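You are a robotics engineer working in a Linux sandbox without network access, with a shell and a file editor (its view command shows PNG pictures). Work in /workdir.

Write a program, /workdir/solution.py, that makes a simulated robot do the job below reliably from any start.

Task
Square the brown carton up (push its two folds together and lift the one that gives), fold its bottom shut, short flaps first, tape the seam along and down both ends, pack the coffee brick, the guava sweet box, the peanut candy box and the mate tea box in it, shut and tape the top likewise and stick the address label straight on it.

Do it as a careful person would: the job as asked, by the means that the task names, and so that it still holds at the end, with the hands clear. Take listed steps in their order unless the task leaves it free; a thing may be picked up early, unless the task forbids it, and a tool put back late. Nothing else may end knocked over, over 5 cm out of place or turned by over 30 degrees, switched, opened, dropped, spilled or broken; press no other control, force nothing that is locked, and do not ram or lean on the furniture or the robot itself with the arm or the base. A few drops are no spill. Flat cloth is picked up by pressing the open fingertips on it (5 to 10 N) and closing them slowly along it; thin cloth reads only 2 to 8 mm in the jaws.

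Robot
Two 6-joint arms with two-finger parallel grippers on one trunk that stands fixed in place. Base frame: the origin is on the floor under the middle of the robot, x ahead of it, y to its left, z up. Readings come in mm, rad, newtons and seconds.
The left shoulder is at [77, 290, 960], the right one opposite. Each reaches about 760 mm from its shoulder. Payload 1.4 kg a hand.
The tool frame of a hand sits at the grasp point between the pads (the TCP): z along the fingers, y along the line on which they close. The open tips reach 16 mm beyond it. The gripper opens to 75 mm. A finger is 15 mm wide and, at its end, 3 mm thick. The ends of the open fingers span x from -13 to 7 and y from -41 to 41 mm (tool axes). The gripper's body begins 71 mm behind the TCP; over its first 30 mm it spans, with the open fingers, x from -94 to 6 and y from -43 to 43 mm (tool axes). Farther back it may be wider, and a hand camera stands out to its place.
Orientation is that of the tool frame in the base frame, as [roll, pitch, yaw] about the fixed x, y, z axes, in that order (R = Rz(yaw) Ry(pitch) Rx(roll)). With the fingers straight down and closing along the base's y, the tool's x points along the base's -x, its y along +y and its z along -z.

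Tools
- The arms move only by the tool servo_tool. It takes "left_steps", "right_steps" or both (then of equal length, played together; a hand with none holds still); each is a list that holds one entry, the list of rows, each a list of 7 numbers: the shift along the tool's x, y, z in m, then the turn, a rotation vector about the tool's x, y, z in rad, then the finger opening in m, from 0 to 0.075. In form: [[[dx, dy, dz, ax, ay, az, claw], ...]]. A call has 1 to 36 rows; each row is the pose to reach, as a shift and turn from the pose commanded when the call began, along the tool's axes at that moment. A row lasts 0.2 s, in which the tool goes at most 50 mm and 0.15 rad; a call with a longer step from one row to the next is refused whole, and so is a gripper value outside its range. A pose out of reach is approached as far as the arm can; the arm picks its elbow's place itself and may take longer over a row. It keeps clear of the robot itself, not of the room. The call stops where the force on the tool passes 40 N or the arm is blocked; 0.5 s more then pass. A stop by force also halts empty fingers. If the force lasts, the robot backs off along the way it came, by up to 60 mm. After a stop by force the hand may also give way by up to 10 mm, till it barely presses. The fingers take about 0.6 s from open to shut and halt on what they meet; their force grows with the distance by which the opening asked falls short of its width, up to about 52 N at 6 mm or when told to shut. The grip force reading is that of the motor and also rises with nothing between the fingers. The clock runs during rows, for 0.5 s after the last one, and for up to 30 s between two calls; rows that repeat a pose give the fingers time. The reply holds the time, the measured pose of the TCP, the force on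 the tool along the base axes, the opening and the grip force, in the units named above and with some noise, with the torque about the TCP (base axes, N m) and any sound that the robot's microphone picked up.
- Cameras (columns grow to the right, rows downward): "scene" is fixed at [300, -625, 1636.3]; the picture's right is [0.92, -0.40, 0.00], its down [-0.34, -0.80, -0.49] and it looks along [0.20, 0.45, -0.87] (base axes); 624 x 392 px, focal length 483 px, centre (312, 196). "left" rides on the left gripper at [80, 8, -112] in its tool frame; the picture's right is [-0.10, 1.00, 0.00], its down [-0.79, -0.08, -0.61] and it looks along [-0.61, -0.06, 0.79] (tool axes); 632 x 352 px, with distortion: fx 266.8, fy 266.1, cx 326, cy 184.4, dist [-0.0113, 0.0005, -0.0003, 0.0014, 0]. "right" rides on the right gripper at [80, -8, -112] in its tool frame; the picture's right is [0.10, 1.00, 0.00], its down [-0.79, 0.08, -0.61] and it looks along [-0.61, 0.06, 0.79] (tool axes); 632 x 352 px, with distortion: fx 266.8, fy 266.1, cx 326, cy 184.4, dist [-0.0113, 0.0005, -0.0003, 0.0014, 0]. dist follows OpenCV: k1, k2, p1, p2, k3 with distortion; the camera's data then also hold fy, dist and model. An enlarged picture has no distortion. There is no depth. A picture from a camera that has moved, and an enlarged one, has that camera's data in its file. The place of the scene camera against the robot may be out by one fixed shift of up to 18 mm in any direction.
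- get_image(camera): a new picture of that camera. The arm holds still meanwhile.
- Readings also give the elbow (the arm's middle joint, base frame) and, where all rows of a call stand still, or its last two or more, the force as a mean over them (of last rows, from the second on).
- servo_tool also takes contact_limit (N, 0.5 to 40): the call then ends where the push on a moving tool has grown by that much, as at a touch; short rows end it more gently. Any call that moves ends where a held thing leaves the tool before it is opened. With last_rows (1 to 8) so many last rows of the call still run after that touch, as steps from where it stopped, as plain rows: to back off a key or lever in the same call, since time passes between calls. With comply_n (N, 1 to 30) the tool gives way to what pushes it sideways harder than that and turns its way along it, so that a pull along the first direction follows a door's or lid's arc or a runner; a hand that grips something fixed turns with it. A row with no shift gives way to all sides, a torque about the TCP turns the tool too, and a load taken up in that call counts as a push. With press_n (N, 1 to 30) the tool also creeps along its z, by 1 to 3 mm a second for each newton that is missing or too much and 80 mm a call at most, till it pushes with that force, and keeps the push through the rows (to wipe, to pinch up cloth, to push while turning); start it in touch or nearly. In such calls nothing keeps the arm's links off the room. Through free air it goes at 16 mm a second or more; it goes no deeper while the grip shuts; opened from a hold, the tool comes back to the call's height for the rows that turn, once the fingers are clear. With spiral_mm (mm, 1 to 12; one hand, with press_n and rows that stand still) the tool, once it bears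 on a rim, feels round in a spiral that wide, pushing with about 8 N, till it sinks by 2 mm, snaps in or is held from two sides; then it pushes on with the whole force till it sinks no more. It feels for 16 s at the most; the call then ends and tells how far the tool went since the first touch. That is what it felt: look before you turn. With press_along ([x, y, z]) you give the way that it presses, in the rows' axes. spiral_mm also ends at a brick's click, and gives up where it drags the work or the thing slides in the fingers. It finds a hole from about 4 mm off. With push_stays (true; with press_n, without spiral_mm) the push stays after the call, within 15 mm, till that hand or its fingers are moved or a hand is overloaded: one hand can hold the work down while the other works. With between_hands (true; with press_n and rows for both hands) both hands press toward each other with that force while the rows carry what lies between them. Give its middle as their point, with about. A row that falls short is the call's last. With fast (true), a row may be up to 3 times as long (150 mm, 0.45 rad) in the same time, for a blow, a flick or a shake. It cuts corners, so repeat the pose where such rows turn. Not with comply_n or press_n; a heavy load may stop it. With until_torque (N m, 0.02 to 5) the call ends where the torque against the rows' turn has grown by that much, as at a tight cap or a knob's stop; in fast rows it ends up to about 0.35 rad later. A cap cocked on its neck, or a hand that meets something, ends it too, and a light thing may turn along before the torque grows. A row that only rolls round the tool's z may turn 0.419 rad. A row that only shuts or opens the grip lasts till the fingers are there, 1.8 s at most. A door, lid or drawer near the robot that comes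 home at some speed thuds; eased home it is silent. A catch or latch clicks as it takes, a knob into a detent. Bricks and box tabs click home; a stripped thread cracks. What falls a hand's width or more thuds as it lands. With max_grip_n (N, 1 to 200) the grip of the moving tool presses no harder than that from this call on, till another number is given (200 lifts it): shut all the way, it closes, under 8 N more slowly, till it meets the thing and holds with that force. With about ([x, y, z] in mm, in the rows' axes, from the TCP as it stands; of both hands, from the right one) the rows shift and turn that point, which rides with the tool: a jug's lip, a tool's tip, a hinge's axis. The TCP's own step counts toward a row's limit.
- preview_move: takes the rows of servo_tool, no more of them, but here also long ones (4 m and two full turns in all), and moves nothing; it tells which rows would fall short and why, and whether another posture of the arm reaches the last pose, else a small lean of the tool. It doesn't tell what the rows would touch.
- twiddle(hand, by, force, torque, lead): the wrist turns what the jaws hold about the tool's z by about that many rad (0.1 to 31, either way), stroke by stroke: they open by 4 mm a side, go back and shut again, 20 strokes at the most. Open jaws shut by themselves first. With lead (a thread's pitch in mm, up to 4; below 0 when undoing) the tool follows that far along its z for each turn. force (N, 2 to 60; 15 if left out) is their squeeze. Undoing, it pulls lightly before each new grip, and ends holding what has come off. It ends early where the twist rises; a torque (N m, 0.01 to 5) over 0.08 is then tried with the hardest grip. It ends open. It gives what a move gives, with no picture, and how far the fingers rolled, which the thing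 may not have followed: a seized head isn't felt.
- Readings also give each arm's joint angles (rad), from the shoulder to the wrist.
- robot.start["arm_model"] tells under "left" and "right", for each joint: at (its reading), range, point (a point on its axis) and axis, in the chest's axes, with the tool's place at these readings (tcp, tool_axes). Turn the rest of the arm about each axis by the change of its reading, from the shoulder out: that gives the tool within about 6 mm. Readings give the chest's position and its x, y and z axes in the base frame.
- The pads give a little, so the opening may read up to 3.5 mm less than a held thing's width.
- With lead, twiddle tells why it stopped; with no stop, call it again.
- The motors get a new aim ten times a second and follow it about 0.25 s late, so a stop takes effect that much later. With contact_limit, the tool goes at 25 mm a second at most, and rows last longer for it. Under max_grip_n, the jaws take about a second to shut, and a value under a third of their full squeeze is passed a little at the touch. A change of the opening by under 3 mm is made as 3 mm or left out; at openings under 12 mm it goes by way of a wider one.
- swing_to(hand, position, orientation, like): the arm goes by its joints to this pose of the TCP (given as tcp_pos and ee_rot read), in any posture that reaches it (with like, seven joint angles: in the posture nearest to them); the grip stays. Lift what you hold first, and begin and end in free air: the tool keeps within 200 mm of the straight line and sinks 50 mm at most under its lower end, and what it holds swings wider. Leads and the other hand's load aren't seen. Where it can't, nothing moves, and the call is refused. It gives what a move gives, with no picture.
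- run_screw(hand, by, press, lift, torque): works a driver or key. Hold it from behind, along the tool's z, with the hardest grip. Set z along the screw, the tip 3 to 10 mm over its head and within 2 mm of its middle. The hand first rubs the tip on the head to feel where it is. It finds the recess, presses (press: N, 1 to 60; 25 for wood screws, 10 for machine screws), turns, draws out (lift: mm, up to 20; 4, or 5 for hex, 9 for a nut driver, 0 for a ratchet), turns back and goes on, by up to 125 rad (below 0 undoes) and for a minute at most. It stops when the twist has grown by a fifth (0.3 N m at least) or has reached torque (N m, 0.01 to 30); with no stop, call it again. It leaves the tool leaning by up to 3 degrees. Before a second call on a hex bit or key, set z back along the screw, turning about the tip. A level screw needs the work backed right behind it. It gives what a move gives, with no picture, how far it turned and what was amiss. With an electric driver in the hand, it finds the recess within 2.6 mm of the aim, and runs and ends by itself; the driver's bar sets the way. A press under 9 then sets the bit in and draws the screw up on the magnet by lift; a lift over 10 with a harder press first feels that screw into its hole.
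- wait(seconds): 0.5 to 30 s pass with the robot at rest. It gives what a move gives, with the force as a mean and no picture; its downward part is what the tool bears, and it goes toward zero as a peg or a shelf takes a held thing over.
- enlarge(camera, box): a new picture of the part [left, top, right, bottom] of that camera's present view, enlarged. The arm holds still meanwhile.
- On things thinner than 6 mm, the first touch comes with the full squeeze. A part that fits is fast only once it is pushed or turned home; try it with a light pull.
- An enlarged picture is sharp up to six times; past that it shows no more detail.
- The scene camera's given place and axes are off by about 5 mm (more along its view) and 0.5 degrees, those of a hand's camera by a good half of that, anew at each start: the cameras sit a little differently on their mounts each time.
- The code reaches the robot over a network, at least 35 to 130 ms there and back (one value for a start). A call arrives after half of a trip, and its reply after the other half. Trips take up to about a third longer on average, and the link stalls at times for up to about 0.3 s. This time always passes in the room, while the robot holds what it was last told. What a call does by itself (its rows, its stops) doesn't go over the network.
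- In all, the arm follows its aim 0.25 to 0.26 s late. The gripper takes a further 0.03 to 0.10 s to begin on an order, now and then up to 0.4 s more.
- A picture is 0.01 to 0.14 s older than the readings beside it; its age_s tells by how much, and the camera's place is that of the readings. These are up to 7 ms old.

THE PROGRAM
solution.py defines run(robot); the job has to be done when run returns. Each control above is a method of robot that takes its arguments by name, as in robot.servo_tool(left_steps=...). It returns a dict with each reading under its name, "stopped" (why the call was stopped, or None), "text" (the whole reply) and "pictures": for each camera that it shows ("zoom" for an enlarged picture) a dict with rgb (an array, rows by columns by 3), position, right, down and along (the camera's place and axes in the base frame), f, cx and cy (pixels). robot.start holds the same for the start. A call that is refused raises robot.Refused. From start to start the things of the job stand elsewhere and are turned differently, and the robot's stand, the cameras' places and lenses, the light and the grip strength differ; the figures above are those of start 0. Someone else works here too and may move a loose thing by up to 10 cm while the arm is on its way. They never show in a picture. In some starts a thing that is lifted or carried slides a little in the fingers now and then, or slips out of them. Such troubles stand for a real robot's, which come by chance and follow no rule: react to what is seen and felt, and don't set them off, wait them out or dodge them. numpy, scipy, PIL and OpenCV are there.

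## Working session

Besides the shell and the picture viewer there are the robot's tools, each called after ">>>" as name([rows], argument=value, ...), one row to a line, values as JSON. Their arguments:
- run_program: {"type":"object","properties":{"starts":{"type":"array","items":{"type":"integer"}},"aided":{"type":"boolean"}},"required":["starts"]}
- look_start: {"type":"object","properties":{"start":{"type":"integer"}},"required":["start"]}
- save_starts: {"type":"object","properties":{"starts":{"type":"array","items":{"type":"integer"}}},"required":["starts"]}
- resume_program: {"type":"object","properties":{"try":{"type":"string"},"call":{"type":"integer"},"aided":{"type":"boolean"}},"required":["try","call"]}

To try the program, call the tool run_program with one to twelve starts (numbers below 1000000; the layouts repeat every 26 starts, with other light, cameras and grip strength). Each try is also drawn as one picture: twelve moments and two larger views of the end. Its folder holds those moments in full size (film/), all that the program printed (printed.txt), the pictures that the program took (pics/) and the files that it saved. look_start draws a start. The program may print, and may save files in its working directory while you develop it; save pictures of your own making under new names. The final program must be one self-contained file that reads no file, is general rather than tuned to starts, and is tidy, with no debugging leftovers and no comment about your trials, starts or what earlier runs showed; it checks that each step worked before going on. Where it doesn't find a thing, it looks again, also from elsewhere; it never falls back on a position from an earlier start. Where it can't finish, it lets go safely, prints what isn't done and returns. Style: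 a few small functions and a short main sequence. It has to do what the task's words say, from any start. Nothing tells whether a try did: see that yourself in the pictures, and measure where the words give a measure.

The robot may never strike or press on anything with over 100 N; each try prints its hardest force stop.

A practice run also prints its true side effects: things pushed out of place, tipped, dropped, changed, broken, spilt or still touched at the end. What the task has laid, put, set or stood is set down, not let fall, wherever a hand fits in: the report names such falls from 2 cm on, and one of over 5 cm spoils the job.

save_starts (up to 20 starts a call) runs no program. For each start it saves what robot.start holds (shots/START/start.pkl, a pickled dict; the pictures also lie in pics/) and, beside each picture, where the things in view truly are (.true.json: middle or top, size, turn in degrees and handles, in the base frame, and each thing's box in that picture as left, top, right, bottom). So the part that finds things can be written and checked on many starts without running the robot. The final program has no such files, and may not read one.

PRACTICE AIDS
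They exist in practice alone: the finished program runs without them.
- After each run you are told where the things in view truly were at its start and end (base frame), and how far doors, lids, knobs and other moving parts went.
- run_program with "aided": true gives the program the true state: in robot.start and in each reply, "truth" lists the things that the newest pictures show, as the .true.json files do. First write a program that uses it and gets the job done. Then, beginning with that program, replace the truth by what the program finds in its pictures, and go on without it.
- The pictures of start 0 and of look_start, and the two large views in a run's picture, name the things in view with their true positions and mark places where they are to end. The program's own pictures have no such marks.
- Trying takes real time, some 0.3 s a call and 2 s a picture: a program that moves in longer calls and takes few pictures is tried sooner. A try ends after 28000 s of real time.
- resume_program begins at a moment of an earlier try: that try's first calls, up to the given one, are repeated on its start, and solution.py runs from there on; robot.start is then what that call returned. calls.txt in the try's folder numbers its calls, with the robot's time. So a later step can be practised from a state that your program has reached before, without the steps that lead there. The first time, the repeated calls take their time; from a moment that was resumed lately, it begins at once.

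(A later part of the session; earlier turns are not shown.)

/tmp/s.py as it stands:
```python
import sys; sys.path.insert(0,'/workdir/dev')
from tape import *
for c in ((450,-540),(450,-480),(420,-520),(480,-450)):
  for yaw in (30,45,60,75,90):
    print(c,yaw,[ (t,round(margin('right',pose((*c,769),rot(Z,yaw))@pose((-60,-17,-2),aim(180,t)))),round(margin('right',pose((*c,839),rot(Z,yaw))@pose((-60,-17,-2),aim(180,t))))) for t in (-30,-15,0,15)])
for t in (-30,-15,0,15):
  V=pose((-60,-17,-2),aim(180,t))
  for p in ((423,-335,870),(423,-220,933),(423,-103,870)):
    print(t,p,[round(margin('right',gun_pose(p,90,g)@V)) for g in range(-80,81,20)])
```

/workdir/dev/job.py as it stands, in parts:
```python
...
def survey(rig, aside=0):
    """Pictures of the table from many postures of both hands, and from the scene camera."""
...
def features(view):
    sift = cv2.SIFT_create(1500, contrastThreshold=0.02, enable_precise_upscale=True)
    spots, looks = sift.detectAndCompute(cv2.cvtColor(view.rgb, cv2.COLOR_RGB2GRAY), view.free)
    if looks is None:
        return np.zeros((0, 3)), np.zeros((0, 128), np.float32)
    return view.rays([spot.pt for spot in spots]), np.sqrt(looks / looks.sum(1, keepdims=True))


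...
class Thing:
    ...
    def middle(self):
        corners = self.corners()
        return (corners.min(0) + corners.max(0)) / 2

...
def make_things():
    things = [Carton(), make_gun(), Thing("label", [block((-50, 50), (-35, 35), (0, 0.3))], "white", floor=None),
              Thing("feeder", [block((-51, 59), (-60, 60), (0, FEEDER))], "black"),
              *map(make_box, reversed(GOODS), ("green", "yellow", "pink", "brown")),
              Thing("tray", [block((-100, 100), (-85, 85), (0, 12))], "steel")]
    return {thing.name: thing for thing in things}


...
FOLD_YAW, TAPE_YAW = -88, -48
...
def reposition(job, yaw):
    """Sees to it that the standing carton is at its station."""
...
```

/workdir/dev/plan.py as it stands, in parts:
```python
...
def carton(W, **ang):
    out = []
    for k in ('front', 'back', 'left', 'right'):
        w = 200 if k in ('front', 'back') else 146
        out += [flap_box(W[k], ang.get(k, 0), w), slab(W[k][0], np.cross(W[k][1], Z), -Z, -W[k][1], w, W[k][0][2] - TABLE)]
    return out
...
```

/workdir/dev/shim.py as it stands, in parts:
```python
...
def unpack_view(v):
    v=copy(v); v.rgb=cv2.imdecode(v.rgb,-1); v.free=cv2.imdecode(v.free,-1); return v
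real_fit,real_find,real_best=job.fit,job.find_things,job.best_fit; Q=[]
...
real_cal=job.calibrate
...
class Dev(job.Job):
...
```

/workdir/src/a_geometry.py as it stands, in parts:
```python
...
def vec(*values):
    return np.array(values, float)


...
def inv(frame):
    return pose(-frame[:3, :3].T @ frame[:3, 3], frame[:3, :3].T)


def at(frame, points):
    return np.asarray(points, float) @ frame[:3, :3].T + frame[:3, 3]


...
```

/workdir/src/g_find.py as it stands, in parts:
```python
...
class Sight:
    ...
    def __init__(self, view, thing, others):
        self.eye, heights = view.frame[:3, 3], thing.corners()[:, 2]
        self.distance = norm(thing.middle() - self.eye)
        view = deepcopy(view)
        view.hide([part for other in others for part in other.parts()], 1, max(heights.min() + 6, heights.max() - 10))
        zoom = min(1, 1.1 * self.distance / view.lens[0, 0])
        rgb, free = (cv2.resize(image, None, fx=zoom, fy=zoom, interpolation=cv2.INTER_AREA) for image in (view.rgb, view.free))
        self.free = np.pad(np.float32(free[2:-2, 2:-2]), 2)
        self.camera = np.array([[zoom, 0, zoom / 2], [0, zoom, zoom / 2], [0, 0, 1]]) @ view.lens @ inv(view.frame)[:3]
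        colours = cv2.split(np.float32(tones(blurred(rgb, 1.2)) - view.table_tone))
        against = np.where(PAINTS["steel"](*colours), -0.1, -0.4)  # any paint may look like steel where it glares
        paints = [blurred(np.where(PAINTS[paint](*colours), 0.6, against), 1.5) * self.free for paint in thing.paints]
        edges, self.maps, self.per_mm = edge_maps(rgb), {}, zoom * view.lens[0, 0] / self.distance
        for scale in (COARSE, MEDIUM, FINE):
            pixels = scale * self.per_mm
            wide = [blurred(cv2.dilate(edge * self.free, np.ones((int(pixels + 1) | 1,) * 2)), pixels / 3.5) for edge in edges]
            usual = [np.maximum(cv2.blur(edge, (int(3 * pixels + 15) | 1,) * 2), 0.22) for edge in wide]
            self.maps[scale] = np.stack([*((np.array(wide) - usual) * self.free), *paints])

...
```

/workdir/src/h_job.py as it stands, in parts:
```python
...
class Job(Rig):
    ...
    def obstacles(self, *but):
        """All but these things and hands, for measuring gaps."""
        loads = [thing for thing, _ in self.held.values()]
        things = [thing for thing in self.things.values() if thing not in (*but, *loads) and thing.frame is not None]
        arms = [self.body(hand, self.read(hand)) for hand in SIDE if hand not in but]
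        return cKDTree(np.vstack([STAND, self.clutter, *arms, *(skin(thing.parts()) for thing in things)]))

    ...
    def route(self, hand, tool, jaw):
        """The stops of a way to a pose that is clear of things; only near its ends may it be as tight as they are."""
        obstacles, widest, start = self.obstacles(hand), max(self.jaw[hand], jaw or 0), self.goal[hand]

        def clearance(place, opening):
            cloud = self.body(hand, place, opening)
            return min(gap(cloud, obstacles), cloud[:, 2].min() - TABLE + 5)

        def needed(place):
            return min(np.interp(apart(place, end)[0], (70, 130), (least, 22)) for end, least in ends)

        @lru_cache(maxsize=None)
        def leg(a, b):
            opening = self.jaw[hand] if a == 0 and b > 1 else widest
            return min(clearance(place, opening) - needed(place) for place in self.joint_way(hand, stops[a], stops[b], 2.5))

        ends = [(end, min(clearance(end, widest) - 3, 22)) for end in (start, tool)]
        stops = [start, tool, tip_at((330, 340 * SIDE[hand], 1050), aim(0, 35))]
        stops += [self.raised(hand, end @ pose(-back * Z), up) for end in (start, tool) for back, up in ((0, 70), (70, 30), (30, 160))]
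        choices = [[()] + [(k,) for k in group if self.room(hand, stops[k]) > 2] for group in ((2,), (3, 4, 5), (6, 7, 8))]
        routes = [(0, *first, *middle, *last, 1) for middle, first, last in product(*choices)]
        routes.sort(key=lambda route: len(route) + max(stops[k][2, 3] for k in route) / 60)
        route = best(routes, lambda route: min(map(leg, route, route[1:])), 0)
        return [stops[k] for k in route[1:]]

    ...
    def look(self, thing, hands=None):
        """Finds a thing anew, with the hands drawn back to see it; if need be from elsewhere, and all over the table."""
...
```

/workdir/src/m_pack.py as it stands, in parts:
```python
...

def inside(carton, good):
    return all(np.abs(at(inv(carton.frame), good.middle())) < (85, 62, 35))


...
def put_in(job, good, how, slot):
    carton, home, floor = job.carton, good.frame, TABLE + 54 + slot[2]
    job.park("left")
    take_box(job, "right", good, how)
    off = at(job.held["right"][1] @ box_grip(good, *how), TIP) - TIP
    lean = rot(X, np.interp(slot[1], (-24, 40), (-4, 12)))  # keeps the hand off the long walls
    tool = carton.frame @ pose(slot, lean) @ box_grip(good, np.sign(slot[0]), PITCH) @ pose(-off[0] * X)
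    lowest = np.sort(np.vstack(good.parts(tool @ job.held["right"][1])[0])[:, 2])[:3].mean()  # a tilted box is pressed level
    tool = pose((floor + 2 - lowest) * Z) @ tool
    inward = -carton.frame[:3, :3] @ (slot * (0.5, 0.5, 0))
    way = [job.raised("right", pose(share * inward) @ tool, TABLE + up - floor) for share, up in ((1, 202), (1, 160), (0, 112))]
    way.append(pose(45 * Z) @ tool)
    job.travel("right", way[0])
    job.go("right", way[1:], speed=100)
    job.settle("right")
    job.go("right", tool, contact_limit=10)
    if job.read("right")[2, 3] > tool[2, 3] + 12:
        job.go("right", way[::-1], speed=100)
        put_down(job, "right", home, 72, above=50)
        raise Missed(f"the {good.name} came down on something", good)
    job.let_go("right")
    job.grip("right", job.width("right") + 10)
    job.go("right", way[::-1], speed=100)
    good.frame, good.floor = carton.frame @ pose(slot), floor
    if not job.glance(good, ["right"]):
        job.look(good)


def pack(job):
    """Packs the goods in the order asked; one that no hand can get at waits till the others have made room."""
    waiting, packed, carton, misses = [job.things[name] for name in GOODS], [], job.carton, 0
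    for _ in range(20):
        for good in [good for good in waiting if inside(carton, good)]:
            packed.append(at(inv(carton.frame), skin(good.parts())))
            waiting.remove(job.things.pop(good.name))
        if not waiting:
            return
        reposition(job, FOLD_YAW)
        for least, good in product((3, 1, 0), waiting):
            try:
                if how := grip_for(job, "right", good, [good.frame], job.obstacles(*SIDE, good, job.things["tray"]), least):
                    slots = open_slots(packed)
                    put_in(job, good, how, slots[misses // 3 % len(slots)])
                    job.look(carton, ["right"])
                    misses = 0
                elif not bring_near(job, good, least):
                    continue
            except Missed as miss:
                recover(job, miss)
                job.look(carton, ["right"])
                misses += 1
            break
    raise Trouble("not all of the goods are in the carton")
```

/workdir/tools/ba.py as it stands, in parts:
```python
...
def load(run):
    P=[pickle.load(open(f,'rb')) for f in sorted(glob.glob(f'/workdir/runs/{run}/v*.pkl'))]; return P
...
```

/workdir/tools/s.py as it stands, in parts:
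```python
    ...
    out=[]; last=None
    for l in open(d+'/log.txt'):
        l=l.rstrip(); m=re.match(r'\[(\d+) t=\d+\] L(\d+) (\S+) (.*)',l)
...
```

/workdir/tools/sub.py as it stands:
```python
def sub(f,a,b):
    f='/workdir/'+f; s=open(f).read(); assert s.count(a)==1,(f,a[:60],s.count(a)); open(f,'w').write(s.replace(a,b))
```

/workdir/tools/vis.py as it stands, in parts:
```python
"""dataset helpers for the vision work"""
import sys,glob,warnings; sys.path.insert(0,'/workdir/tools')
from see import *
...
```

```bash
cd /workdir && cat > /tmp/e.py <<'E'
import sys; sys.path.insert(0,'/workdir/tools')
from sub import sub
sub('src/m_pack.py','(-24, 40), (-4, 12)','(-24, 40), (-1.5, 12)')
sub('src/m_pack.py','((1, 202), (1, 160), (0, 112))','((1, 220), (1, 160), (0, 112))')
sub('src/m_pack.py','''def inside(carton, good):
    return all(np.abs(at(inv(carton.frame), good.middle())) < (85, 62, 35))''','''def inside(carton, good, margin=0):
    return all(np.abs(at(inv(carton.frame), good.middle())) < vec(85, 62, 35) + margin)''')
sub('src/m_pack.py','''        reposition(job, FOLD_YAW)
''','''        reposition(job, FOLD_YAW)
        for good in (good for good in waiting if inside(carton, good, 35)):  # the carton may have shoved it
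            job.look(good)
''')
sub('src/h_job.py','''        obstacles, widest, start = self.obstacles(hand), max(self.jaw[hand], jaw or 0), self.goal[hand]
''','''        obstacles, widest, start = self.obstacles(hand), max(self.jaw[hand], jaw or 0), self.goal[hand]
        ample = 34 if hand in self.held else 22
''')
sub('src/h_job.py','(70, 130), (least, 22))','(70, 130), (least, ample))')
sub('src/h_job.py','clearance(end, widest) - 3, 22))','clearance(end, widest) - 3, ample))')
E
python3 /tmp/e.py; python3 tools/build.py; head -32 src/a_geometry.py; cat src/c_view.py; cd tools; python3 - <<'E'
import resource
m=lambda t:print(t,resource.getrusage(0).ru_maxrss//1024,'MB',round(time.process_time()),'s')
from vis import *
import shim,job as J
m('import'); d='/workdir/runs/102_start68'
g=Dev.__new__(Dev); g.__dict__.update(pickle.load(open(d+'/ck_0.pkl','rb')))
V=[unpack_view(v) for v in pickle.load(open(d+'/survey.pkl','rb'))['views']]; m('views'); print([v.rgb.shape for v in V[:7]])
features(V[1]); m('sift')
shim.real_cal(g,V); m('cal')
g.things=make_things()
for t in g.table_tone.values(): t*=0
for v in V: v.table_tone=g.table_tone[v.camera]
shim.real_find(g,V); m('find')
E
```

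```text
from contextlib import suppress
from copy import copy, deepcopy
from functools import lru_cache
from itertools import product

import cv2
import numpy as np
from scipy.linalg import block_diag
from scipy.sparse import coo_matrix
from scipy.sparse.csgraph import connected_components
from scipy.spatial import cKDTree
from scipy.spatial.transform import Rotation

# ---------------------------------------------------------------- geometry (mm, degrees; joints in rad)

X, Y, Z = np.eye(3)
DOWN = np.diag([-1.0, 1, -1])
TIP = np.array([0.0, 0, 16])
STAY = np.eye(4)[None]
TABLE = 740.0


class Trouble(Exception):
    """A step that could not be done."""


def vec(*values):
    return np.array(values, float)


def norm(v):
    return np.linalg.norm(v, axis=-1)
# ---------------------------------------------------------------- pictures

class View:
    """A picture without distortion, with its camera's pose and a mask of what the robot doesn't hide."""

    def __init__(self, picture, camera):
        self.camera = camera
        self.lens = np.array([[picture["f"], 0, picture["cx"] - 0.5],
                              [0, picture.get("fy", picture["f"]), picture["cy"] - 0.5], [0, 0, 1]])
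        self.rgb = np.ascontiguousarray(picture["rgb"])
        self.free = np.ones(self.rgb.shape[:2], np.uint8)
        if "dist" in picture:
            self.rgb, self.free = (cv2.undistort(image, self.lens, np.array(picture["dist"], float))
                                   for image in (self.rgb, self.free))
        self.frame = pose(picture["position"], axes(picture["along"], picture["right"]))

    def pixels(self, points):
        seen = at(inv(self.frame), points) @ self.lens.T
        return seen[..., :2] / np.maximum(seen[..., 2:], 1e-3)

    def rays(self, pixels):
        """The directions of pixels, in the camera's axes."""
        return unit(np.insert(np.reshape(pixels, (-1, 2)), 2, 1.0, axis=1) @ np.linalg.inv(self.lens).T)

    def hide(self, parts, margin=3, above=0):
        """Masks what lies behind some solids, as far as they rise above a height."""
        for part in (np.vstack(part) for part in parts):
            points = np.linspace(part, part[:, None], 17).reshape(-1, 3)
            points = points[(at(inv(self.frame), points)[:, 2] > 35) & (points[:, 2] > above)]
            if len(points):
                cv2.fillConvexPoly(self.free, cv2.convexHull(self.pixels(points).astype(np.int32)), 0)
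        self.free = cv2.erode(self.free, np.ones((2 * margin + 1,) * 2, np.uint8))
import 89 MB 0 s
views 131 MB 1 s
[(392, 624, 3), (392, 624, 3), (392, 624, 3), (392, 624, 3), (392, 624, 3), (352, 632, 3), (352, 632, 3)]
sift 177 MB 1 s
cal 190 MB 20 s
find 570 MB 40 s
```

```bash
cd /workdir && python3 - <<'E'
import sys; sys.path.insert(0,'/workdir/tools')
from sub import sub
sub('src/g_find.py','* self.free), *paints])','* self.free), *paints], dtype=np.float16)')
E
python3 tools/build.py; cd tools; cat > /tmp/mem.py <<'E'
import resource,sys,tracemalloc; sys.path.insert(0,'/workdir/tools')
m=lambda t:print(t,resource.getrusage(0).ru_maxrss//1024,'MB',round(time.process_time()),'s',end='; ')
from vis import *
import shim,job as J
os.chdir('/tmp'); d='/workdir/runs/102_start68'
g=Dev.__new__(Dev); g.__dict__.update(pickle.load(open(d+'/ck_0.pkl','rb')))
V=[unpack_view(v) for v in pickle.load(open(d+'/survey.pkl','rb'))['views']]; m('views')
g.things=make_things()
for t in g.table_tone.values(): t*=0
for v in V: v.table_tone=g.table_tone[v.camera]
od=J.discover; J.discover=lambda t,*a:(od(t,*a),m(t.name))
shim.real_find(g,V)
E
python3 /tmp/mem.py; sed -i "s/    for l in open(d+'\/log.txt'):/    for l in (open(d+'\/log.txt') if __import__('os').path.exists(d+'\/log.txt') else []):/" s.py
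```

```text
views 132 MB 1 s; carton 326 MB 4 s; tape gun 406 MB 8 s; label 406 MB 10 s; feeder 406 MB 12 s; mate tea box 406 MB 13 s; peanut candy box 406 MB 14 s; guava sweet box 406 MB 16 s; coffee brick 406 MB 20 s; tray 406 MB 22 s; 
```

>>> run_program(starts=[75,68,53,55,58,59,63], aided=true)

```text
start 75: the program ran to its end; ended at 1272 s after 575 calls; force stops 0; side effects: none; picture: runs/103_start75/film.png
truly, at the start (base frame, mm): brown carton middle [523.0, -213.0, 742.0], turned -80.0 degrees; coffee brick middle [405.0, 68.0, 764.0], turned -85.0 degrees; brown carton inside top [479.0, -220.0, 818.0], turned -80.0 degrees; guava sweet box middle [411.0, -32.0, 761.0], turned -90.0 degrees; peanut candy box middle [491.0, 73.0, 763.0], turned -88.0 degrees; mate tea box middle [497.0, -27.0, 764.0], turned -84.0 degrees; address label middle [625.0, 72.0, 815.0], turned -100.0 degrees; brown carton left bottom flap middle [435.0, -202.0, 748.0], turned to 0.0 degrees (shut 90.0, open 0.0); brown carton front bottom flap middle [436.0, -228.0, 742.0], turned to 0.0 degrees (shut 90.0, open 0.0); brown carton left wall middle [519.0, -188.0, 748.0], turned to 2.0 degrees (shut 90.0, open 0.0); brown carton back bottom flap middle [461.0, -375.0, 751.0], turned to 0.0 degrees (shut 90.0, open 0.0); pantry tray middle [451.0, 21.0, 746.0], turned -87.0 degrees; brown carton left top flap middle [603.0, -174.0, 748.0], turned to 0.0 degrees (shut 90.0, open 0.0); brown carton back wall middle [548.0, -361.0, 751.0], turned to 178.0 degrees (shut 90.0, open 0.0); brown carton front top flap middle [611.0, -198.0, 742.0], turned to 0.0 degrees (shut 90.0, open 0.0); brown carton back top flap middle [636.0, -346.0, 751.0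], turned to 0.0 degrees (shut 90.0, open 0.0)
truly, at the end (base frame, mm): brown carton middle [484.0, -184.0, 792.0], turned -48.0 degrees; address label middle [404.0, -271.0, 845.0], turned -139.0 degrees; brown carton back top flap middle [398.0, -262.0, 843.0], turned to 90.2 degrees (shut 90.0, open 0.0); brown carton back wall middle [370.0, -287.0, 792.0], turned to 90.1 degrees (shut 90.0, open 0.0); brown carton right top flap middle [470.0, -283.0, 839.0], turned to 89.9 degrees (shut 90.0, open 0.0); brown carton left top flap middle [384.0, -189.0, 839.0], turned to 89.9 degrees (shut 90.0, open 0.0); brown carton front top flap middle [456.0, -210.0, 843.0], turned to 90.2 degrees (shut 90.0, open 0.0); brown carton right wall middle [495.0, -312.0, 792.0], turned to 89.9 degrees (shut 90.0, open 0.0); brown carton left wall middle [359.0, -160.0, 792.0], turned to 89.9 degrees (shut 90.0, open 0.0); red tape gun middle [531.0, -537.0, 769.0], turned -15.0 degrees; pantry tray middle [451.0, 21.0, 746.0], turned -87.0 degrees
truly, parts that move: brown carton left bottom flap turns from 90 (shut) to 0 (open) degrees: 0 at the start, 0 to 127 on the way, 89.7 at the end; brown carton front bottom flap turns from 90 (shut) to 0 (open) degrees: 0 at the start, -1.5 to 90.3 on the way, 90 at the end; brown carton left wall turns from 90 (shut) to 0 (open) degrees: 2 at the start, 2 to 135 on the way, 89.9 at the end; brown carton back bottom flap turns from 90 (shut) to 0 (open) degrees: 0 at the start, -11.7 to 90.3 on the way, 90 at the end; brown carton left top flap turns from 90 (shut) to 0 (open) degrees: 0 at the start, -1.2 to 111 on the way, 89.9 at the end; brown carton back wall turns from 90 (shut) to 0 (open) degrees: 178 at the start, 45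 to 178 on the way, 90.1 at the end; brown carton front top flap turns from 90 (shut) to 0 (open) degrees: 0 at the start, -14.3 to 90.3 on the way, 90.2 at the end; brown carton back top flap turns from 90 (shut) to 0 (open) degrees: 0 at the start, -1.5 to 90.3 on the way, 90.2 at the end

start 68: the program ran to its end; ended at 1424 s after 675 calls; force stops 2, the hardest at 44 N; side effects: wj carton back is still touched; picture: runs/103_start68/film.png
truly, at the start (base frame, mm): brown carton middle [454.0, -233.0, 742.0], turned -110.0 degrees; coffee brick middle [383.0, 108.0, 764.0], turned -88.0 degrees; brown carton inside top [412.0, -217.0, 818.0], turned -110.0 degrees; guava sweet box middle [383.0, 8.0, 761.0], turned -93.0 degrees; peanut candy box middle [469.0, 109.0, 763.0], turned -91.0 degrees; mate tea box middle [469.0, 9.0, 764.0], turned -87.0 degrees; address label middle [562.0, 61.0, 815.0], turned -84.0 degrees; pantry tray middle [426.0, 58.0, 746.0], turned -90.0 degrees; brown carton left bottom flap middle [383.0, -180.0, 748.0], turned to 0.0 degrees (shut 90.0, open 0.0); brown carton front bottom flap middle [371.0, -202.0, 742.0], turned to 0.0 degrees (shut 90.0, open 0.0); brown carton left wall middle [463.0, -209.0, 748.0], turned to 2.0 degrees (shut 90.0, open 0.0); label feeder middle [594.0, 65.0, 777.0], turned -84.0 degrees; brown carton back bottom flap middle [319.0, -343.0, 751.0], turned to 0.0 degrees (shut 90.0, open 0.0); brown carton right bottom flap middle [314.0, -368.0, 744.0], turned to -0.0 degrees (shut 90.0, open 0.0); brown carton back wall middle [402.0, -374.0, 751.0], turned to 178.0 degrees (shut 90.0, open 0.0); brown carton left top flap middle [542.0, -238.0, 748.0], turned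 to 0.0 degrees (shut 90.0, open 0.0)
truly, at the end (base frame, mm): brown carton middle [322.0, -99.0, 803.0], turned -90.0 degrees; guava sweet box middle [269.0, -49.0, 762.0], turned 93.0 degrees; mate tea box middle [204.0, -48.0, 751.0], turned -90.0 degrees; address label middle [562.0, 61.0, 815.0], turned -84.0 degrees; brown carton front top flap middle [288.0, -99.0, 883.0], turned to 24.8 degrees (shut 90.0, open 0.0); brown carton left top flap middle [236.0, -35.0, 835.0], turned to 84.4 degrees (shut 90.0, open 0.0); brown carton right top flap middle [236.0, -163.0, 835.0], turned to 84.8 degrees (shut 90.0, open 0.0); brown carton left wall middle [247.0, 3.0, 786.0], turned to 89.8 degrees (shut 90.0, open 0.0); brown carton back top flap middle [173.0, -99.0, 855.0], turned to 30.9 degrees (shut 90.0, open 0.0); brown carton right wall middle [247.0, -201.0, 786.0], turned to 89.8 degrees (shut 90.0, open 0.0); brown carton right bottom flap middle [258.0, -163.0, 740.0], turned to 89.8 degrees (shut 90.0, open 0.0); pantry tray middle [441.0, 103.0, 746.0], turned -99.0 degrees; brown carton back bottom flap middle [221.0, -99.0, 728.0], turned to 89.8 degrees (shut 90.0, open 0.0); brown carton back wall middle [172.0, -99.0, 769.0], turned to 90.2 degrees (shut 90.0, open 0.0); red tape gun middle [443.0, -581.0, 769.0], turned 45.0 degrees; label feeder middle [594.0, 65.0, 777.0], turned -84.0 degrees
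truly, parts that move: brown carton left bottom flap turns from 90 (shut) to 0 (open) degrees: 0 at the start, 0 to 126.8 on the way, 89.7 at the end; brown carton front bottom flap turns from 90 (shut) to 0 (open) degrees: 0 at the start, -3.2 to 90.3 on the way, 90.1 at the end; brown carton left wall turns from 90 (shut) to 0 (open) degrees: 2 at the start, 2 to 135 on the way, 89.8 at the end; brown carton back bottom flap turns from 90 (shut) to 0 (open) degrees: 0 at the start, -12 to 90.3 on the way, 89.8 at the end; brown carton right bottom flap turns from 90 (shut) to 0 (open) degrees: -0 at the start, -0.3 to 130.4 on the way, 89.8 at the end; brown carton back wall turns from 90 (shut) to 0 (open) degrees: 178 at the start, 45 to 178 on the way, 90.2 at the end; brown carton left top flap turns from 90 (shut) to 0 (open) degrees: 0 at the start, -4.4 to 115.2 on the way, 84.4 at the end; brown carton right wall turns from 90 (shut) to 0 (open) degrees: 2 at the start, 2 to 135 on the way, 89.8 at the end
Once more, as the fingers didn't get hold of the peanut candy box.

start 53: the program ran to its end; ended at 1313 s after 604 calls; force stops 0; side effects: none; picture: runs/103_start53/film.png
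truly, at the start (base frame, mm): brown carton middle [426.0, -95.0, 742.0], turned -87.0 degrees; coffee brick middle [372.0, 210.0, 764.0], turned -88.0 degrees; brown carton inside top [382.0, -97.0, 818.0], turned -87.0 degrees; guava sweet box middle [372.0, 110.0, 761.0], turned -93.0 degrees; peanut candy box middle [458.0, 210.0, 763.0], turned -91.0 degrees; mate tea box middle [458.0, 110.0, 764.0], turned -87.0 degrees; address label middle [570.0, 156.0, 815.0], turned -80.0 degrees; brown carton left bottom flap middle [340.0, -74.0, 748.0], turned to 0.0 degrees (shut 90.0, open 0.0); brown carton front bottom flap middle [337.0, -100.0, 742.0], turned to 0.0 degrees (shut 90.0, open 0.0); pantry tray middle [415.0, 160.0, 746.0], turned -90.0 degrees; brown carton left wall middle [425.0, -70.0, 748.0], turned to 2.0 degrees (shut 90.0, open 0.0); brown carton back bottom flap middle [345.0, -249.0, 751.0], turned to 0.0 degrees (shut 90.0, open 0.0); brown carton back wall middle [434.0, -245.0, 751.0], turned to 178.0 degrees (shut 90.0, open 0.0); brown carton left top flap middle [510.0, -66.0, 748.0], turned to 0.0 degrees (shut 90.0, open 0.0); brown carton front top flap middle [515.0, -91.0, 742.0], turned to 0.0 degrees (shut 90.0, open 0.0); brown carton back top flap middle [523.0, -240.0, 751.0], turned to 0.0 degrees (shut 90.0, open 0.0)
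truly, at the end (base frame, mm): brown carton middle [481.0, -158.0, 792.0], turned -48.0 degrees; address label middle [392.0, -241.0, 845.0], turned -140.0 degrees; brown carton back top flap middle [395.0, -235.0, 843.0], turned to 90.2 degrees (shut 90.0, open 0.0); brown carton back wall middle [367.0, -261.0, 792.0], turned to 90.6 degrees (shut 90.0, open 0.0); brown carton right top flap middle [466.0, -257.0, 839.0], turned to 89.9 degrees (shut 90.0, open 0.0); brown carton left top flap middle [381.0, -161.0, 839.0], turned to 89.9 degrees (shut 90.0, open 0.0); brown carton right wall middle [491.0, -285.0, 792.0], turned to 89.4 degrees (shut 90.0, open 0.0); brown carton front top flap middle [452.0, -183.0, 843.0], turned to 90.2 degrees (shut 90.0, open 0.0); red tape gun middle [495.0, -433.0, 769.0], turned 10.0 degrees; brown carton left wall middle [356.0, -133.0, 792.0], turned to 89.4 degrees (shut 90.0, open 0.0); pantry tray middle [415.0, 160.0, 746.0], turned -90.0 degrees
truly, parts that move: brown carton left bottom flap turns from 90 (shut) to 0 (open) degrees: 0 at the start, -0.1 to 118.3 on the way, 89.7 at the end; brown carton front bottom flap turns from 90 (shut) to 0 (open) degrees: 0 at the start, -1.5 to 90.3 on the way, 90 at the end; brown carton left wall turns from 90 (shut) to 0 (open) degrees: 2 at the start, 2 to 135 on the way, 89.4 at the end; brown carton back bottom flap turns from 90 (shut) to 0 (open) degrees: 0 at the start, -12.3 to 90.3 on the way, 90 at the end; brown carton back wall turns from 90 (shut) to 0 (open) degrees: 178 at the start, 45 to 178 on the way, 90.6 at the end; brown carton left top flap turns from 90 (shut) to 0 (open) degrees: 0 at the start, -0.7 to 110.8 on the way, 89.9 at the end; brown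 carton front top flap turns from 90 (shut) to 0 (open) degrees: 0 at the start, -12.3 to 90.3 on the way, 90.2 at the end; brown carton back top flap turns from 90 (shut) to 0 (open) degrees: 0 at the start, -1.4 to 90.3 on the way, 90.2 at the end

start 55: the program ran to its end; ended at 1691 s after 754 calls; force stops 0; side effects: none; picture: runs/103_start55/film.png
truly, at the start (base frame, mm): brown carton middle [510.0, -150.0, 742.0], turned -90.0 degrees; coffee brick middle [400.0, 189.0, 764.0], turned -79.0 degrees; brown carton inside top [465.0, -150.0, 818.0], turned -90.0 degrees; guava sweet box middle [417.0, 90.0, 761.0], turned -84.0 degrees; peanut candy box middle [485.0, 203.0, 763.0], turned -82.0 degrees; mate tea box middle [502.0, 105.0, 764.0], turned -78.0 degrees; address label middle [622.0, 100.0, 815.0], turned -90.0 degrees; brown carton left bottom flap middle [425.0, -125.0, 748.0], turned to 0.0 degrees (shut 90.0, open 0.0); brown carton front bottom flap middle [421.0, -150.0, 742.0], turned to 0.0 degrees (shut 90.0, open 0.0); brown carton left wall middle [510.0, -125.0, 748.0], turned to 2.0 degrees (shut 90.0, open 0.0); pantry tray middle [451.0, 147.0, 746.0], turned -81.0 degrees; brown carton back bottom flap middle [421.0, -300.0, 751.0], turned to 0.0 degrees (shut 90.0, open 0.0); brown carton back wall middle [510.0, -300.0, 751.0], turned to 178.0 degrees (shut 90.0, open 0.0); brown carton left top flap middle [595.0, -125.0, 748.0], turned to 0.0 degrees (shut 90.0, open 0.0); brown carton front top flap middle [599.0, -150.0, 742.0], turned to 0.0 degrees (shut 90.0, open 0.0); brown carton back top flap middle [599.0, -300.0, 751.0], turned to 0.0 degrees (shut 90.0, open 0.0)
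truly, at the end (base frame, mm): brown carton middle [478.0, -165.0, 792.0], turned -49.0 degrees; address label middle [385.0, -247.0, 845.0], turned -140.0 degrees; brown carton back top flap middle [391.0, -241.0, 843.0], turned to 90.2 degrees (shut 90.0, open 0.0); brown carton back wall middle [362.0, -266.0, 792.0], turned to 90.6 degrees (shut 90.0, open 0.0); brown carton right top flap middle [461.0, -264.0, 839.0], turned to 89.9 degrees (shut 90.0, open 0.0); brown carton left top flap middle [379.0, -167.0, 839.0], turned to 89.9 degrees (shut 90.0, open 0.0); brown carton right wall middle [486.0, -293.0, 792.0], turned to 89.4 degrees (shut 90.0, open 0.0); brown carton front top flap middle [449.0, -190.0, 843.0], turned to 90.2 degrees (shut 90.0, open 0.0); brown carton left wall middle [353.0, -138.0, 792.0], turned to 89.4 degrees (shut 90.0, open 0.0); red tape gun middle [539.0, -496.0, 769.0], turned 1.0 degrees
truly, parts that move: brown carton left bottom flap turns from 90 (shut) to 0 (open) degrees: 0 at the start, 0 to 142.9 on the way, 89.7 at the end; brown carton front bottom flap turns from 90 (shut) to 0 (open) degrees: 0 at the start, -1.5 to 90.4 on the way, 90 at the end; brown carton left wall turns from 90 (shut) to 0 (open) degrees: 2 at the start, 2 to 135 on the way, 89.4 at the end; brown carton back bottom flap turns from 90 (shut) to 0 (open) degrees: 0 at the start, -11.7 to 90.3 on the way, 90 at the end; brown carton back wall turns from 90 (shut) to 0 (open) degrees: 178 at the start, 45 to 178 on the way, 90.6 at the end; brown carton left top flap turns from 90 (shut) to 0 (open) degrees: 0 at the start, -0.4 to 113.3 on the way, 89.9 at the end; brown carton front top flap turns from 90 (shut) to 0 (open) degrees: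 0 at the start, -12.2 to 90.3 on the way, 90.2 at the end; brown carton back top flap turns from 90 (shut) to 0 (open) degrees: 0 at the start, -6.3 to 90.3 on the way, 90.2 at the end
Once more, as the tape gun slipped out of the fingers.
Once more, as the tape gun slipped out of the fingers.

start 58: the program ran to its end; ended at 2113 s after 998 calls; force stops 0; side effects: none; picture: runs/103_start58/film.png
truly, at the start (base frame, mm): brown carton middle [410.0, -250.0, 742.0], turned -90.0 degrees; coffee brick middle [404.0, 14.0, 764.0], turned 99.0 degrees; brown carton inside top [365.0, -250.0, 818.0], turned -90.0 degrees; guava sweet box middle [391.0, 113.0, 761.0], turned 94.0 degrees; peanut candy box middle [319.0, 3.0, 763.0], turned 96.0 degrees; mate tea box middle [306.0, 102.0, 764.0], turned 100.0 degrees; address label middle [522.0, 0.0, 815.0], turned -90.0 degrees; brown carton left bottom flap middle [325.0, -225.0, 748.0], turned to 0.0 degrees (shut 90.0, open 0.0); brown carton front bottom flap middle [321.0, -250.0, 742.0], turned to 0.0 degrees (shut 90.0, open 0.0); brown carton left wall middle [410.0, -225.0, 748.0], turned to 2.0 degrees (shut 90.0, open 0.0); brown carton back bottom flap middle [321.0, -400.0, 751.0], turned to 0.0 degrees (shut 90.0, open 0.0); brown carton left top flap middle [495.0, -225.0, 748.0], turned to 0.0 degrees (shut 90.0, open 0.0); brown carton front top flap middle [499.0, -250.0, 742.0], turned to 0.0 degrees (shut 90.0, open 0.0); brown carton back wall middle [410.0, -400.0, 751.0], turned to 178.0 degrees (shut 90.0, open 0.0); brown carton back top flap middle [499.0, -400.0, 751.0], turned to 0.0 degrees (shut 90.0, open 0.0); pantry tray middle [355.0, 58.0, 746.0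], turned 97.0 degrees
truly, at the end (base frame, mm): brown carton middle [485.0, -151.0, 792.0], turned -47.0 degrees; address label middle [407.0, -227.0, 845.0], turned -141.0 degrees; brown carton back top flap middle [400.0, -230.0, 843.0], turned to 90.2 degrees (shut 90.0, open 0.0); brown carton back wall middle [372.0, -256.0, 792.0], turned to 89.8 degrees (shut 90.0, open 0.0); brown carton right top flap middle [472.0, -250.0, 839.0], turned to 89.9 degrees (shut 90.0, open 0.0); brown carton left top flap middle [385.0, -157.0, 839.0], turned to 89.9 degrees (shut 90.0, open 0.0); brown carton front top flap middle [457.0, -177.0, 843.0], turned to 90.2 degrees (shut 90.0, open 0.0); brown carton right wall middle [498.0, -278.0, 792.0], turned to 90.2 degrees (shut 90.0, open 0.0); brown carton left wall middle [359.0, -129.0, 792.0], turned to 90.2 degrees (shut 90.0, open 0.0); red tape gun middle [438.0, -593.0, 769.0], turned -1.0 degrees; label feeder middle [555.0, 0.0, 777.0], turned -90.0 degrees; pantry tray middle [355.0, 59.0, 746.0], turned 97.0 degrees; leaflet middle [790.0, -280.0, 873.0], turned -90.0 degrees
truly, parts that move: brown carton left bottom flap turns from 90 (shut) to 0 (open) degrees: 0 at the start, -1.4 to 126.7 on the way, 89.7 at the end; brown carton front bottom flap turns from 90 (shut) to 0 (open) degrees: 0 at the start, -3 to 90.3 on the way, 90 at the end; brown carton left wall turns from 90 (shut) to 0 (open) degrees: 2 at the start, 2 to 135 on the way, 90.2 at the end; brown carton back bottom flap turns from 90 (shut) to 0 (open) degrees: 0 at the start, -10.8 to 90.3 on the way, 90 at the end; brown carton left top flap turns from 90 (shut) to 0 (open) degrees: 0 at the start, 0 to 102.5 on the way, 89.9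 at the end; brown carton front top flap turns from 90 (shut) to 0 (open) degrees: 0 at the start, -12.2 to 90.3 on the way, 90.2 at the end; brown carton back wall turns from 90 (shut) to 0 (open) degrees: 178 at the start, 45 to 178 on the way, 89.8 at the end; brown carton back top flap turns from 90 (shut) to 0 (open) degrees: 0 at the start, -3.7 to 90.3 on the way, 90.2 at the end
Once more, as the fold didn't give.
Once more, as the fingers didn't get hold of a flap.
Once more, as the fingers didn't get hold of a flap.
Once more, as the guava sweet box came down on something.
Once more, as the peanut candy box slipped out of the fingers.
Once more, as the peanut candy box came down on something.
Once more, as the peanut candy box came down on something.
Once more, as the mate tea box came down on something.
Once more, as the mate tea box came down on something.
Once more, as the mate tea box slipped out of the fingers.

start 59: the program ran to its end; ended at 1418 s after 614 calls; force stops 0; side effects: none; picture: runs/103_start59/film.png
truly, at the start (base frame, mm): coffee brick middle [417.0, 106.0, 764.0], turned -175.0 degrees; brown carton inside top [335.0, -199.0, 818.0], turned -103.0 degrees; guava sweet box middle [317.0, 100.0, 761.0], turned 180.0 degrees; peanut candy box middle [422.0, 20.0, 763.0], turned -178.0 degrees; mate tea box middle [322.0, 14.0, 764.0], turned -174.0 degrees; address label middle [527.0, 51.0, 815.0], turned -86.0 degrees; brown carton left bottom flap middle [301.0, -166.0, 748.0], turned to 0.0 degrees (shut 90.0, open 0.0); brown carton left wall middle [384.0, -185.0, 748.0], turned to 2.0 degrees (shut 90.0, open 0.0); brown carton front bottom flap middle [292.0, -189.0, 742.0], turned to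 0.0 degrees (shut 90.0, open 0.0); brown carton left top flap middle [467.0, -204.0, 748.0], turned to 0.0 degrees (shut 90.0, open 0.0); brown carton back wall middle [344.0, -355.0, 751.0], turned to 178.0 degrees (shut 90.0, open 0.0); brown carton back bottom flap middle [258.0, -335.0, 751.0], turned to 0.0 degrees (shut 90.0, open 0.0); brown carton front top flap middle [465.0, -229.0, 742.0], turned to 0.0 degrees (shut 90.0, open 0.0); brown carton right bottom flap middle [256.0, -361.0, 744.0], turned to -0.0 degrees (shut 90.0, open 0.0); brown carton right wall middle [339.0, -380.0, 744.0], turned to 2.0 degrees (shut 90.0, open 0.0); brown carton back top flap middle [431.0, -375.0, 751.0], turned to 0.0 degrees (shut 90.0, open 0.0)
truly, at the end (base frame, mm): brown carton middle [481.0, -170.0, 792.0], turned -50.0 degrees; address label middle [393.0, -247.0, 845.0], turned -139.0 degrees; brown carton back top flap middle [394.0, -245.0, 843.0], turned to 90.3 degrees (shut 90.0, open 0.0); brown carton back wall middle [365.0, -270.0, 792.0], turned to 90.5 degrees (shut 90.0, open 0.0); brown carton right top flap middle [464.0, -268.0, 839.0], turned to 90.0 degrees (shut 90.0, open 0.0); brown carton left top flap middle [382.0, -171.0, 839.0], turned to 90.0 degrees (shut 90.0, open 0.0); brown carton front top flap middle [452.0, -194.0, 843.0], turned to 90.2 degrees (shut 90.0, open 0.0); brown carton right wall middle [489.0, -297.0, 792.0], turned to 89.5 degrees (shut 90.0, open 0.0); brown carton left wall middle [357.0, -142.0, 792.0], turned to 89.5 degrees (shut 90.0, open 0.0); red tape gun middle [431.0, -536.0, 769.0], turned -9.0 degrees; pantry tray middle [369.0, 60.0, 746.0], turned -177.0 degrees
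truly, parts that move: brown carton left bottom flap turns from 90 (shut) to 0 (open) degrees: 0 at the start, -1 to 126.2 on the way, 89.7 at the end; brown carton left wall turns from 90 (shut) to 0 (open) degrees: 2 at the start, 2 to 135 on the way, 89.5 at the end; brown carton front bottom flap turns from 90 (shut) to 0 (open) degrees: 0 at the start, -1.5 to 90.3 on the way, 90 at the end; brown carton left top flap turns from 90 (shut) to 0 (open) degrees: 0 at the start, -1.1 to 111.5 on the way, 90 at the end; brown carton back wall turns from 90 (shut) to 0 (open) degrees: 178 at the start, 45 to 178 on the way, 90.5 at the end; brown carton back bottom flap turns from 90 (shut) to 0 (open) degrees: 0 at the start, -11.8 to 90.3 on the way, 90 at the end; brown carton front top flap turns from 90 (shut) to 0 (open) degrees: 0 at the start, -12.3 to 90.3 on the way, 90.2 at the end; brown carton right bottom flap turns from 90 (shut) to 0 (open) degrees: -0 at the start, -0.3 to 133.6 on the way, 89.7 at the end
Once more, as the coffee brick slipped out of the fingers.

start 63: the program ran to its end; ended at 544 s after 255 calls; force stops 0; side effects: none; picture: runs/103_start63/film.png
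truly, at the start (base frame, mm): brown carton middle [398.0, -199.0, 742.0], turned -88.0 degrees; coffee brick middle [399.0, -22.0, 764.0], turned 83.0 degrees; brown carton inside top [353.0, -201.0, 818.0], turned -88.0 degrees; guava sweet box middle [416.0, 77.0, 761.0], turned 78.0 degrees; peanut candy box middle [314.0, -8.0, 763.0], turned 80.0 degrees; mate tea box middle [331.0, 91.0, 764.0], turned 84.0 degrees; address label middle [522.0, 50.0, 815.0], turned -90.0 degrees; brown carton left bottom flap middle [312.0, -177.0, 748.0], turned to 0.0 degrees (shut 90.0, open 0.0); brown carton front bottom flap middle [309.0, -202.0, 742.0], turned to 0.0 degrees (shut 90.0, open 0.0); brown carton left wall middle [397.0, -174.0, 748.0], turned to 2.0 degrees (shut 90.0, open 0.0); brown carton back bottom flap middle [313.0, -352.0, 751.0], turned to 0.0 degrees (shut 90.0, open 0.0); brown carton left top flap middle [482.0, -172.0, 748.0], turned to 0.0 degrees (shut 90.0, open 0.0); brown carton front top flap middle [486.0, -197.0, 742.0], turned to 0.0 degrees (shut 90.0, open 0.0); brown carton back wall middle [402.0, -349.0, 751.0], turned to 178.0 degrees (shut 90.0, open 0.0); pantry tray middle [365.0, 34.0, 746.0], turned 81.0 degrees; brown carton back top flap middle [491.0, -347.0, 751.0], turned to 0.0 degrees (shut 90.0, open 0.0)
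truly, at the end (base frame, mm): brown carton middle [391.0, -239.0, 742.0], turned -91.0 degrees; coffee brick middle [399.0, -22.0, 764.0], turned 83.0 degrees; brown carton inside top [346.0, -239.0, 818.0], turned -91.0 degrees; guava sweet box middle [416.0, 77.0, 761.0], turned 78.0 degrees; peanut candy box middle [314.0, -8.0, 763.0], turned 80.0 degrees; mate tea box middle [331.0, 91.0, 764.0], turned 84.0 degrees; address label middle [522.0, 50.0, 815.0], turned -90.0 degrees; brown carton back bottom flap middle [299.0, -387.0, 763.0], turned to 0.4 degrees (shut 90.0, open 0.0); brown carton left bottom flap middle [306.0, -212.0, 755.0], turned to -0.5 degrees (shut 90.0, open 0.0); brown carton left wall middle [391.0, -214.0, 754.0], turned to 6.6 degrees (shut 90.0, open 0.0); brown carton right bottom flap middle [303.0, -413.0, 750.0], turned to -0.0 degrees (shut 90.0, open 0.0); brown carton front bottom flap middle [302.0, -238.0, 742.0], turned to 0.9 degrees (shut 90.0, open 0.0); brown carton back wall middle [388.0, -388.0, 763.0], turned to 173.4 degrees (shut 90.0, open 0.0); brown carton right wall middle [388.0, -414.0, 750.0], turned to 6.6 degrees (shut 90.0, open 0.0); brown carton left top flap middle [476.0, -215.0, 754.0], turned to 0.1 degrees (shut 90.0, open 0.0); pantry tray middle [365.0, 35.0, 746.0], turned 81.0 degrees
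truly, parts that move: brown carton left bottom flap turns from 90 (shut) to 0 (open) degrees: 0 at the start, -0.5 to 0.2 on the way, -0.5 at the end; brown carton front bottom flap turns from 90 (shut) to 0 (open) degrees: 0 at the start, 0 to 1.2 on the way, 0.9 at the end; brown carton left wall turns from 90 (shut) to 0 (open) degrees: 2 at the start, 2 to 90.1 on the way, 6.6 at the end; brown carton back bottom flap turns from 90 (shut) to 0 (open) degrees: 0 at the start, 0 to 0.4 on the way, 0.4 at the end; brown carton left top flap turns from 90 (shut) to 0 (open) degrees: 0 at the start, 0 to 0.2 on the way, 0.1 at the end; brown carton front top flap turns from 90 (shut) to 0 (open) degrees: 0 at the start, 0 to 1.2 on the way, 0.3 at the end; brown carton back wall turns from 90 (shut) to 0 (open) degrees: 178 at the start, 89.9 to 178 on the way, 173.4 at the end; brown carton back top flap turns from 90 (shut) to 0 (open) degrees: 0 at the start, 0 to 0.2 on the way, 0.2 at the end
Once more, as the fold didn't give.
Once more, as the carton is no longer where it was.
```

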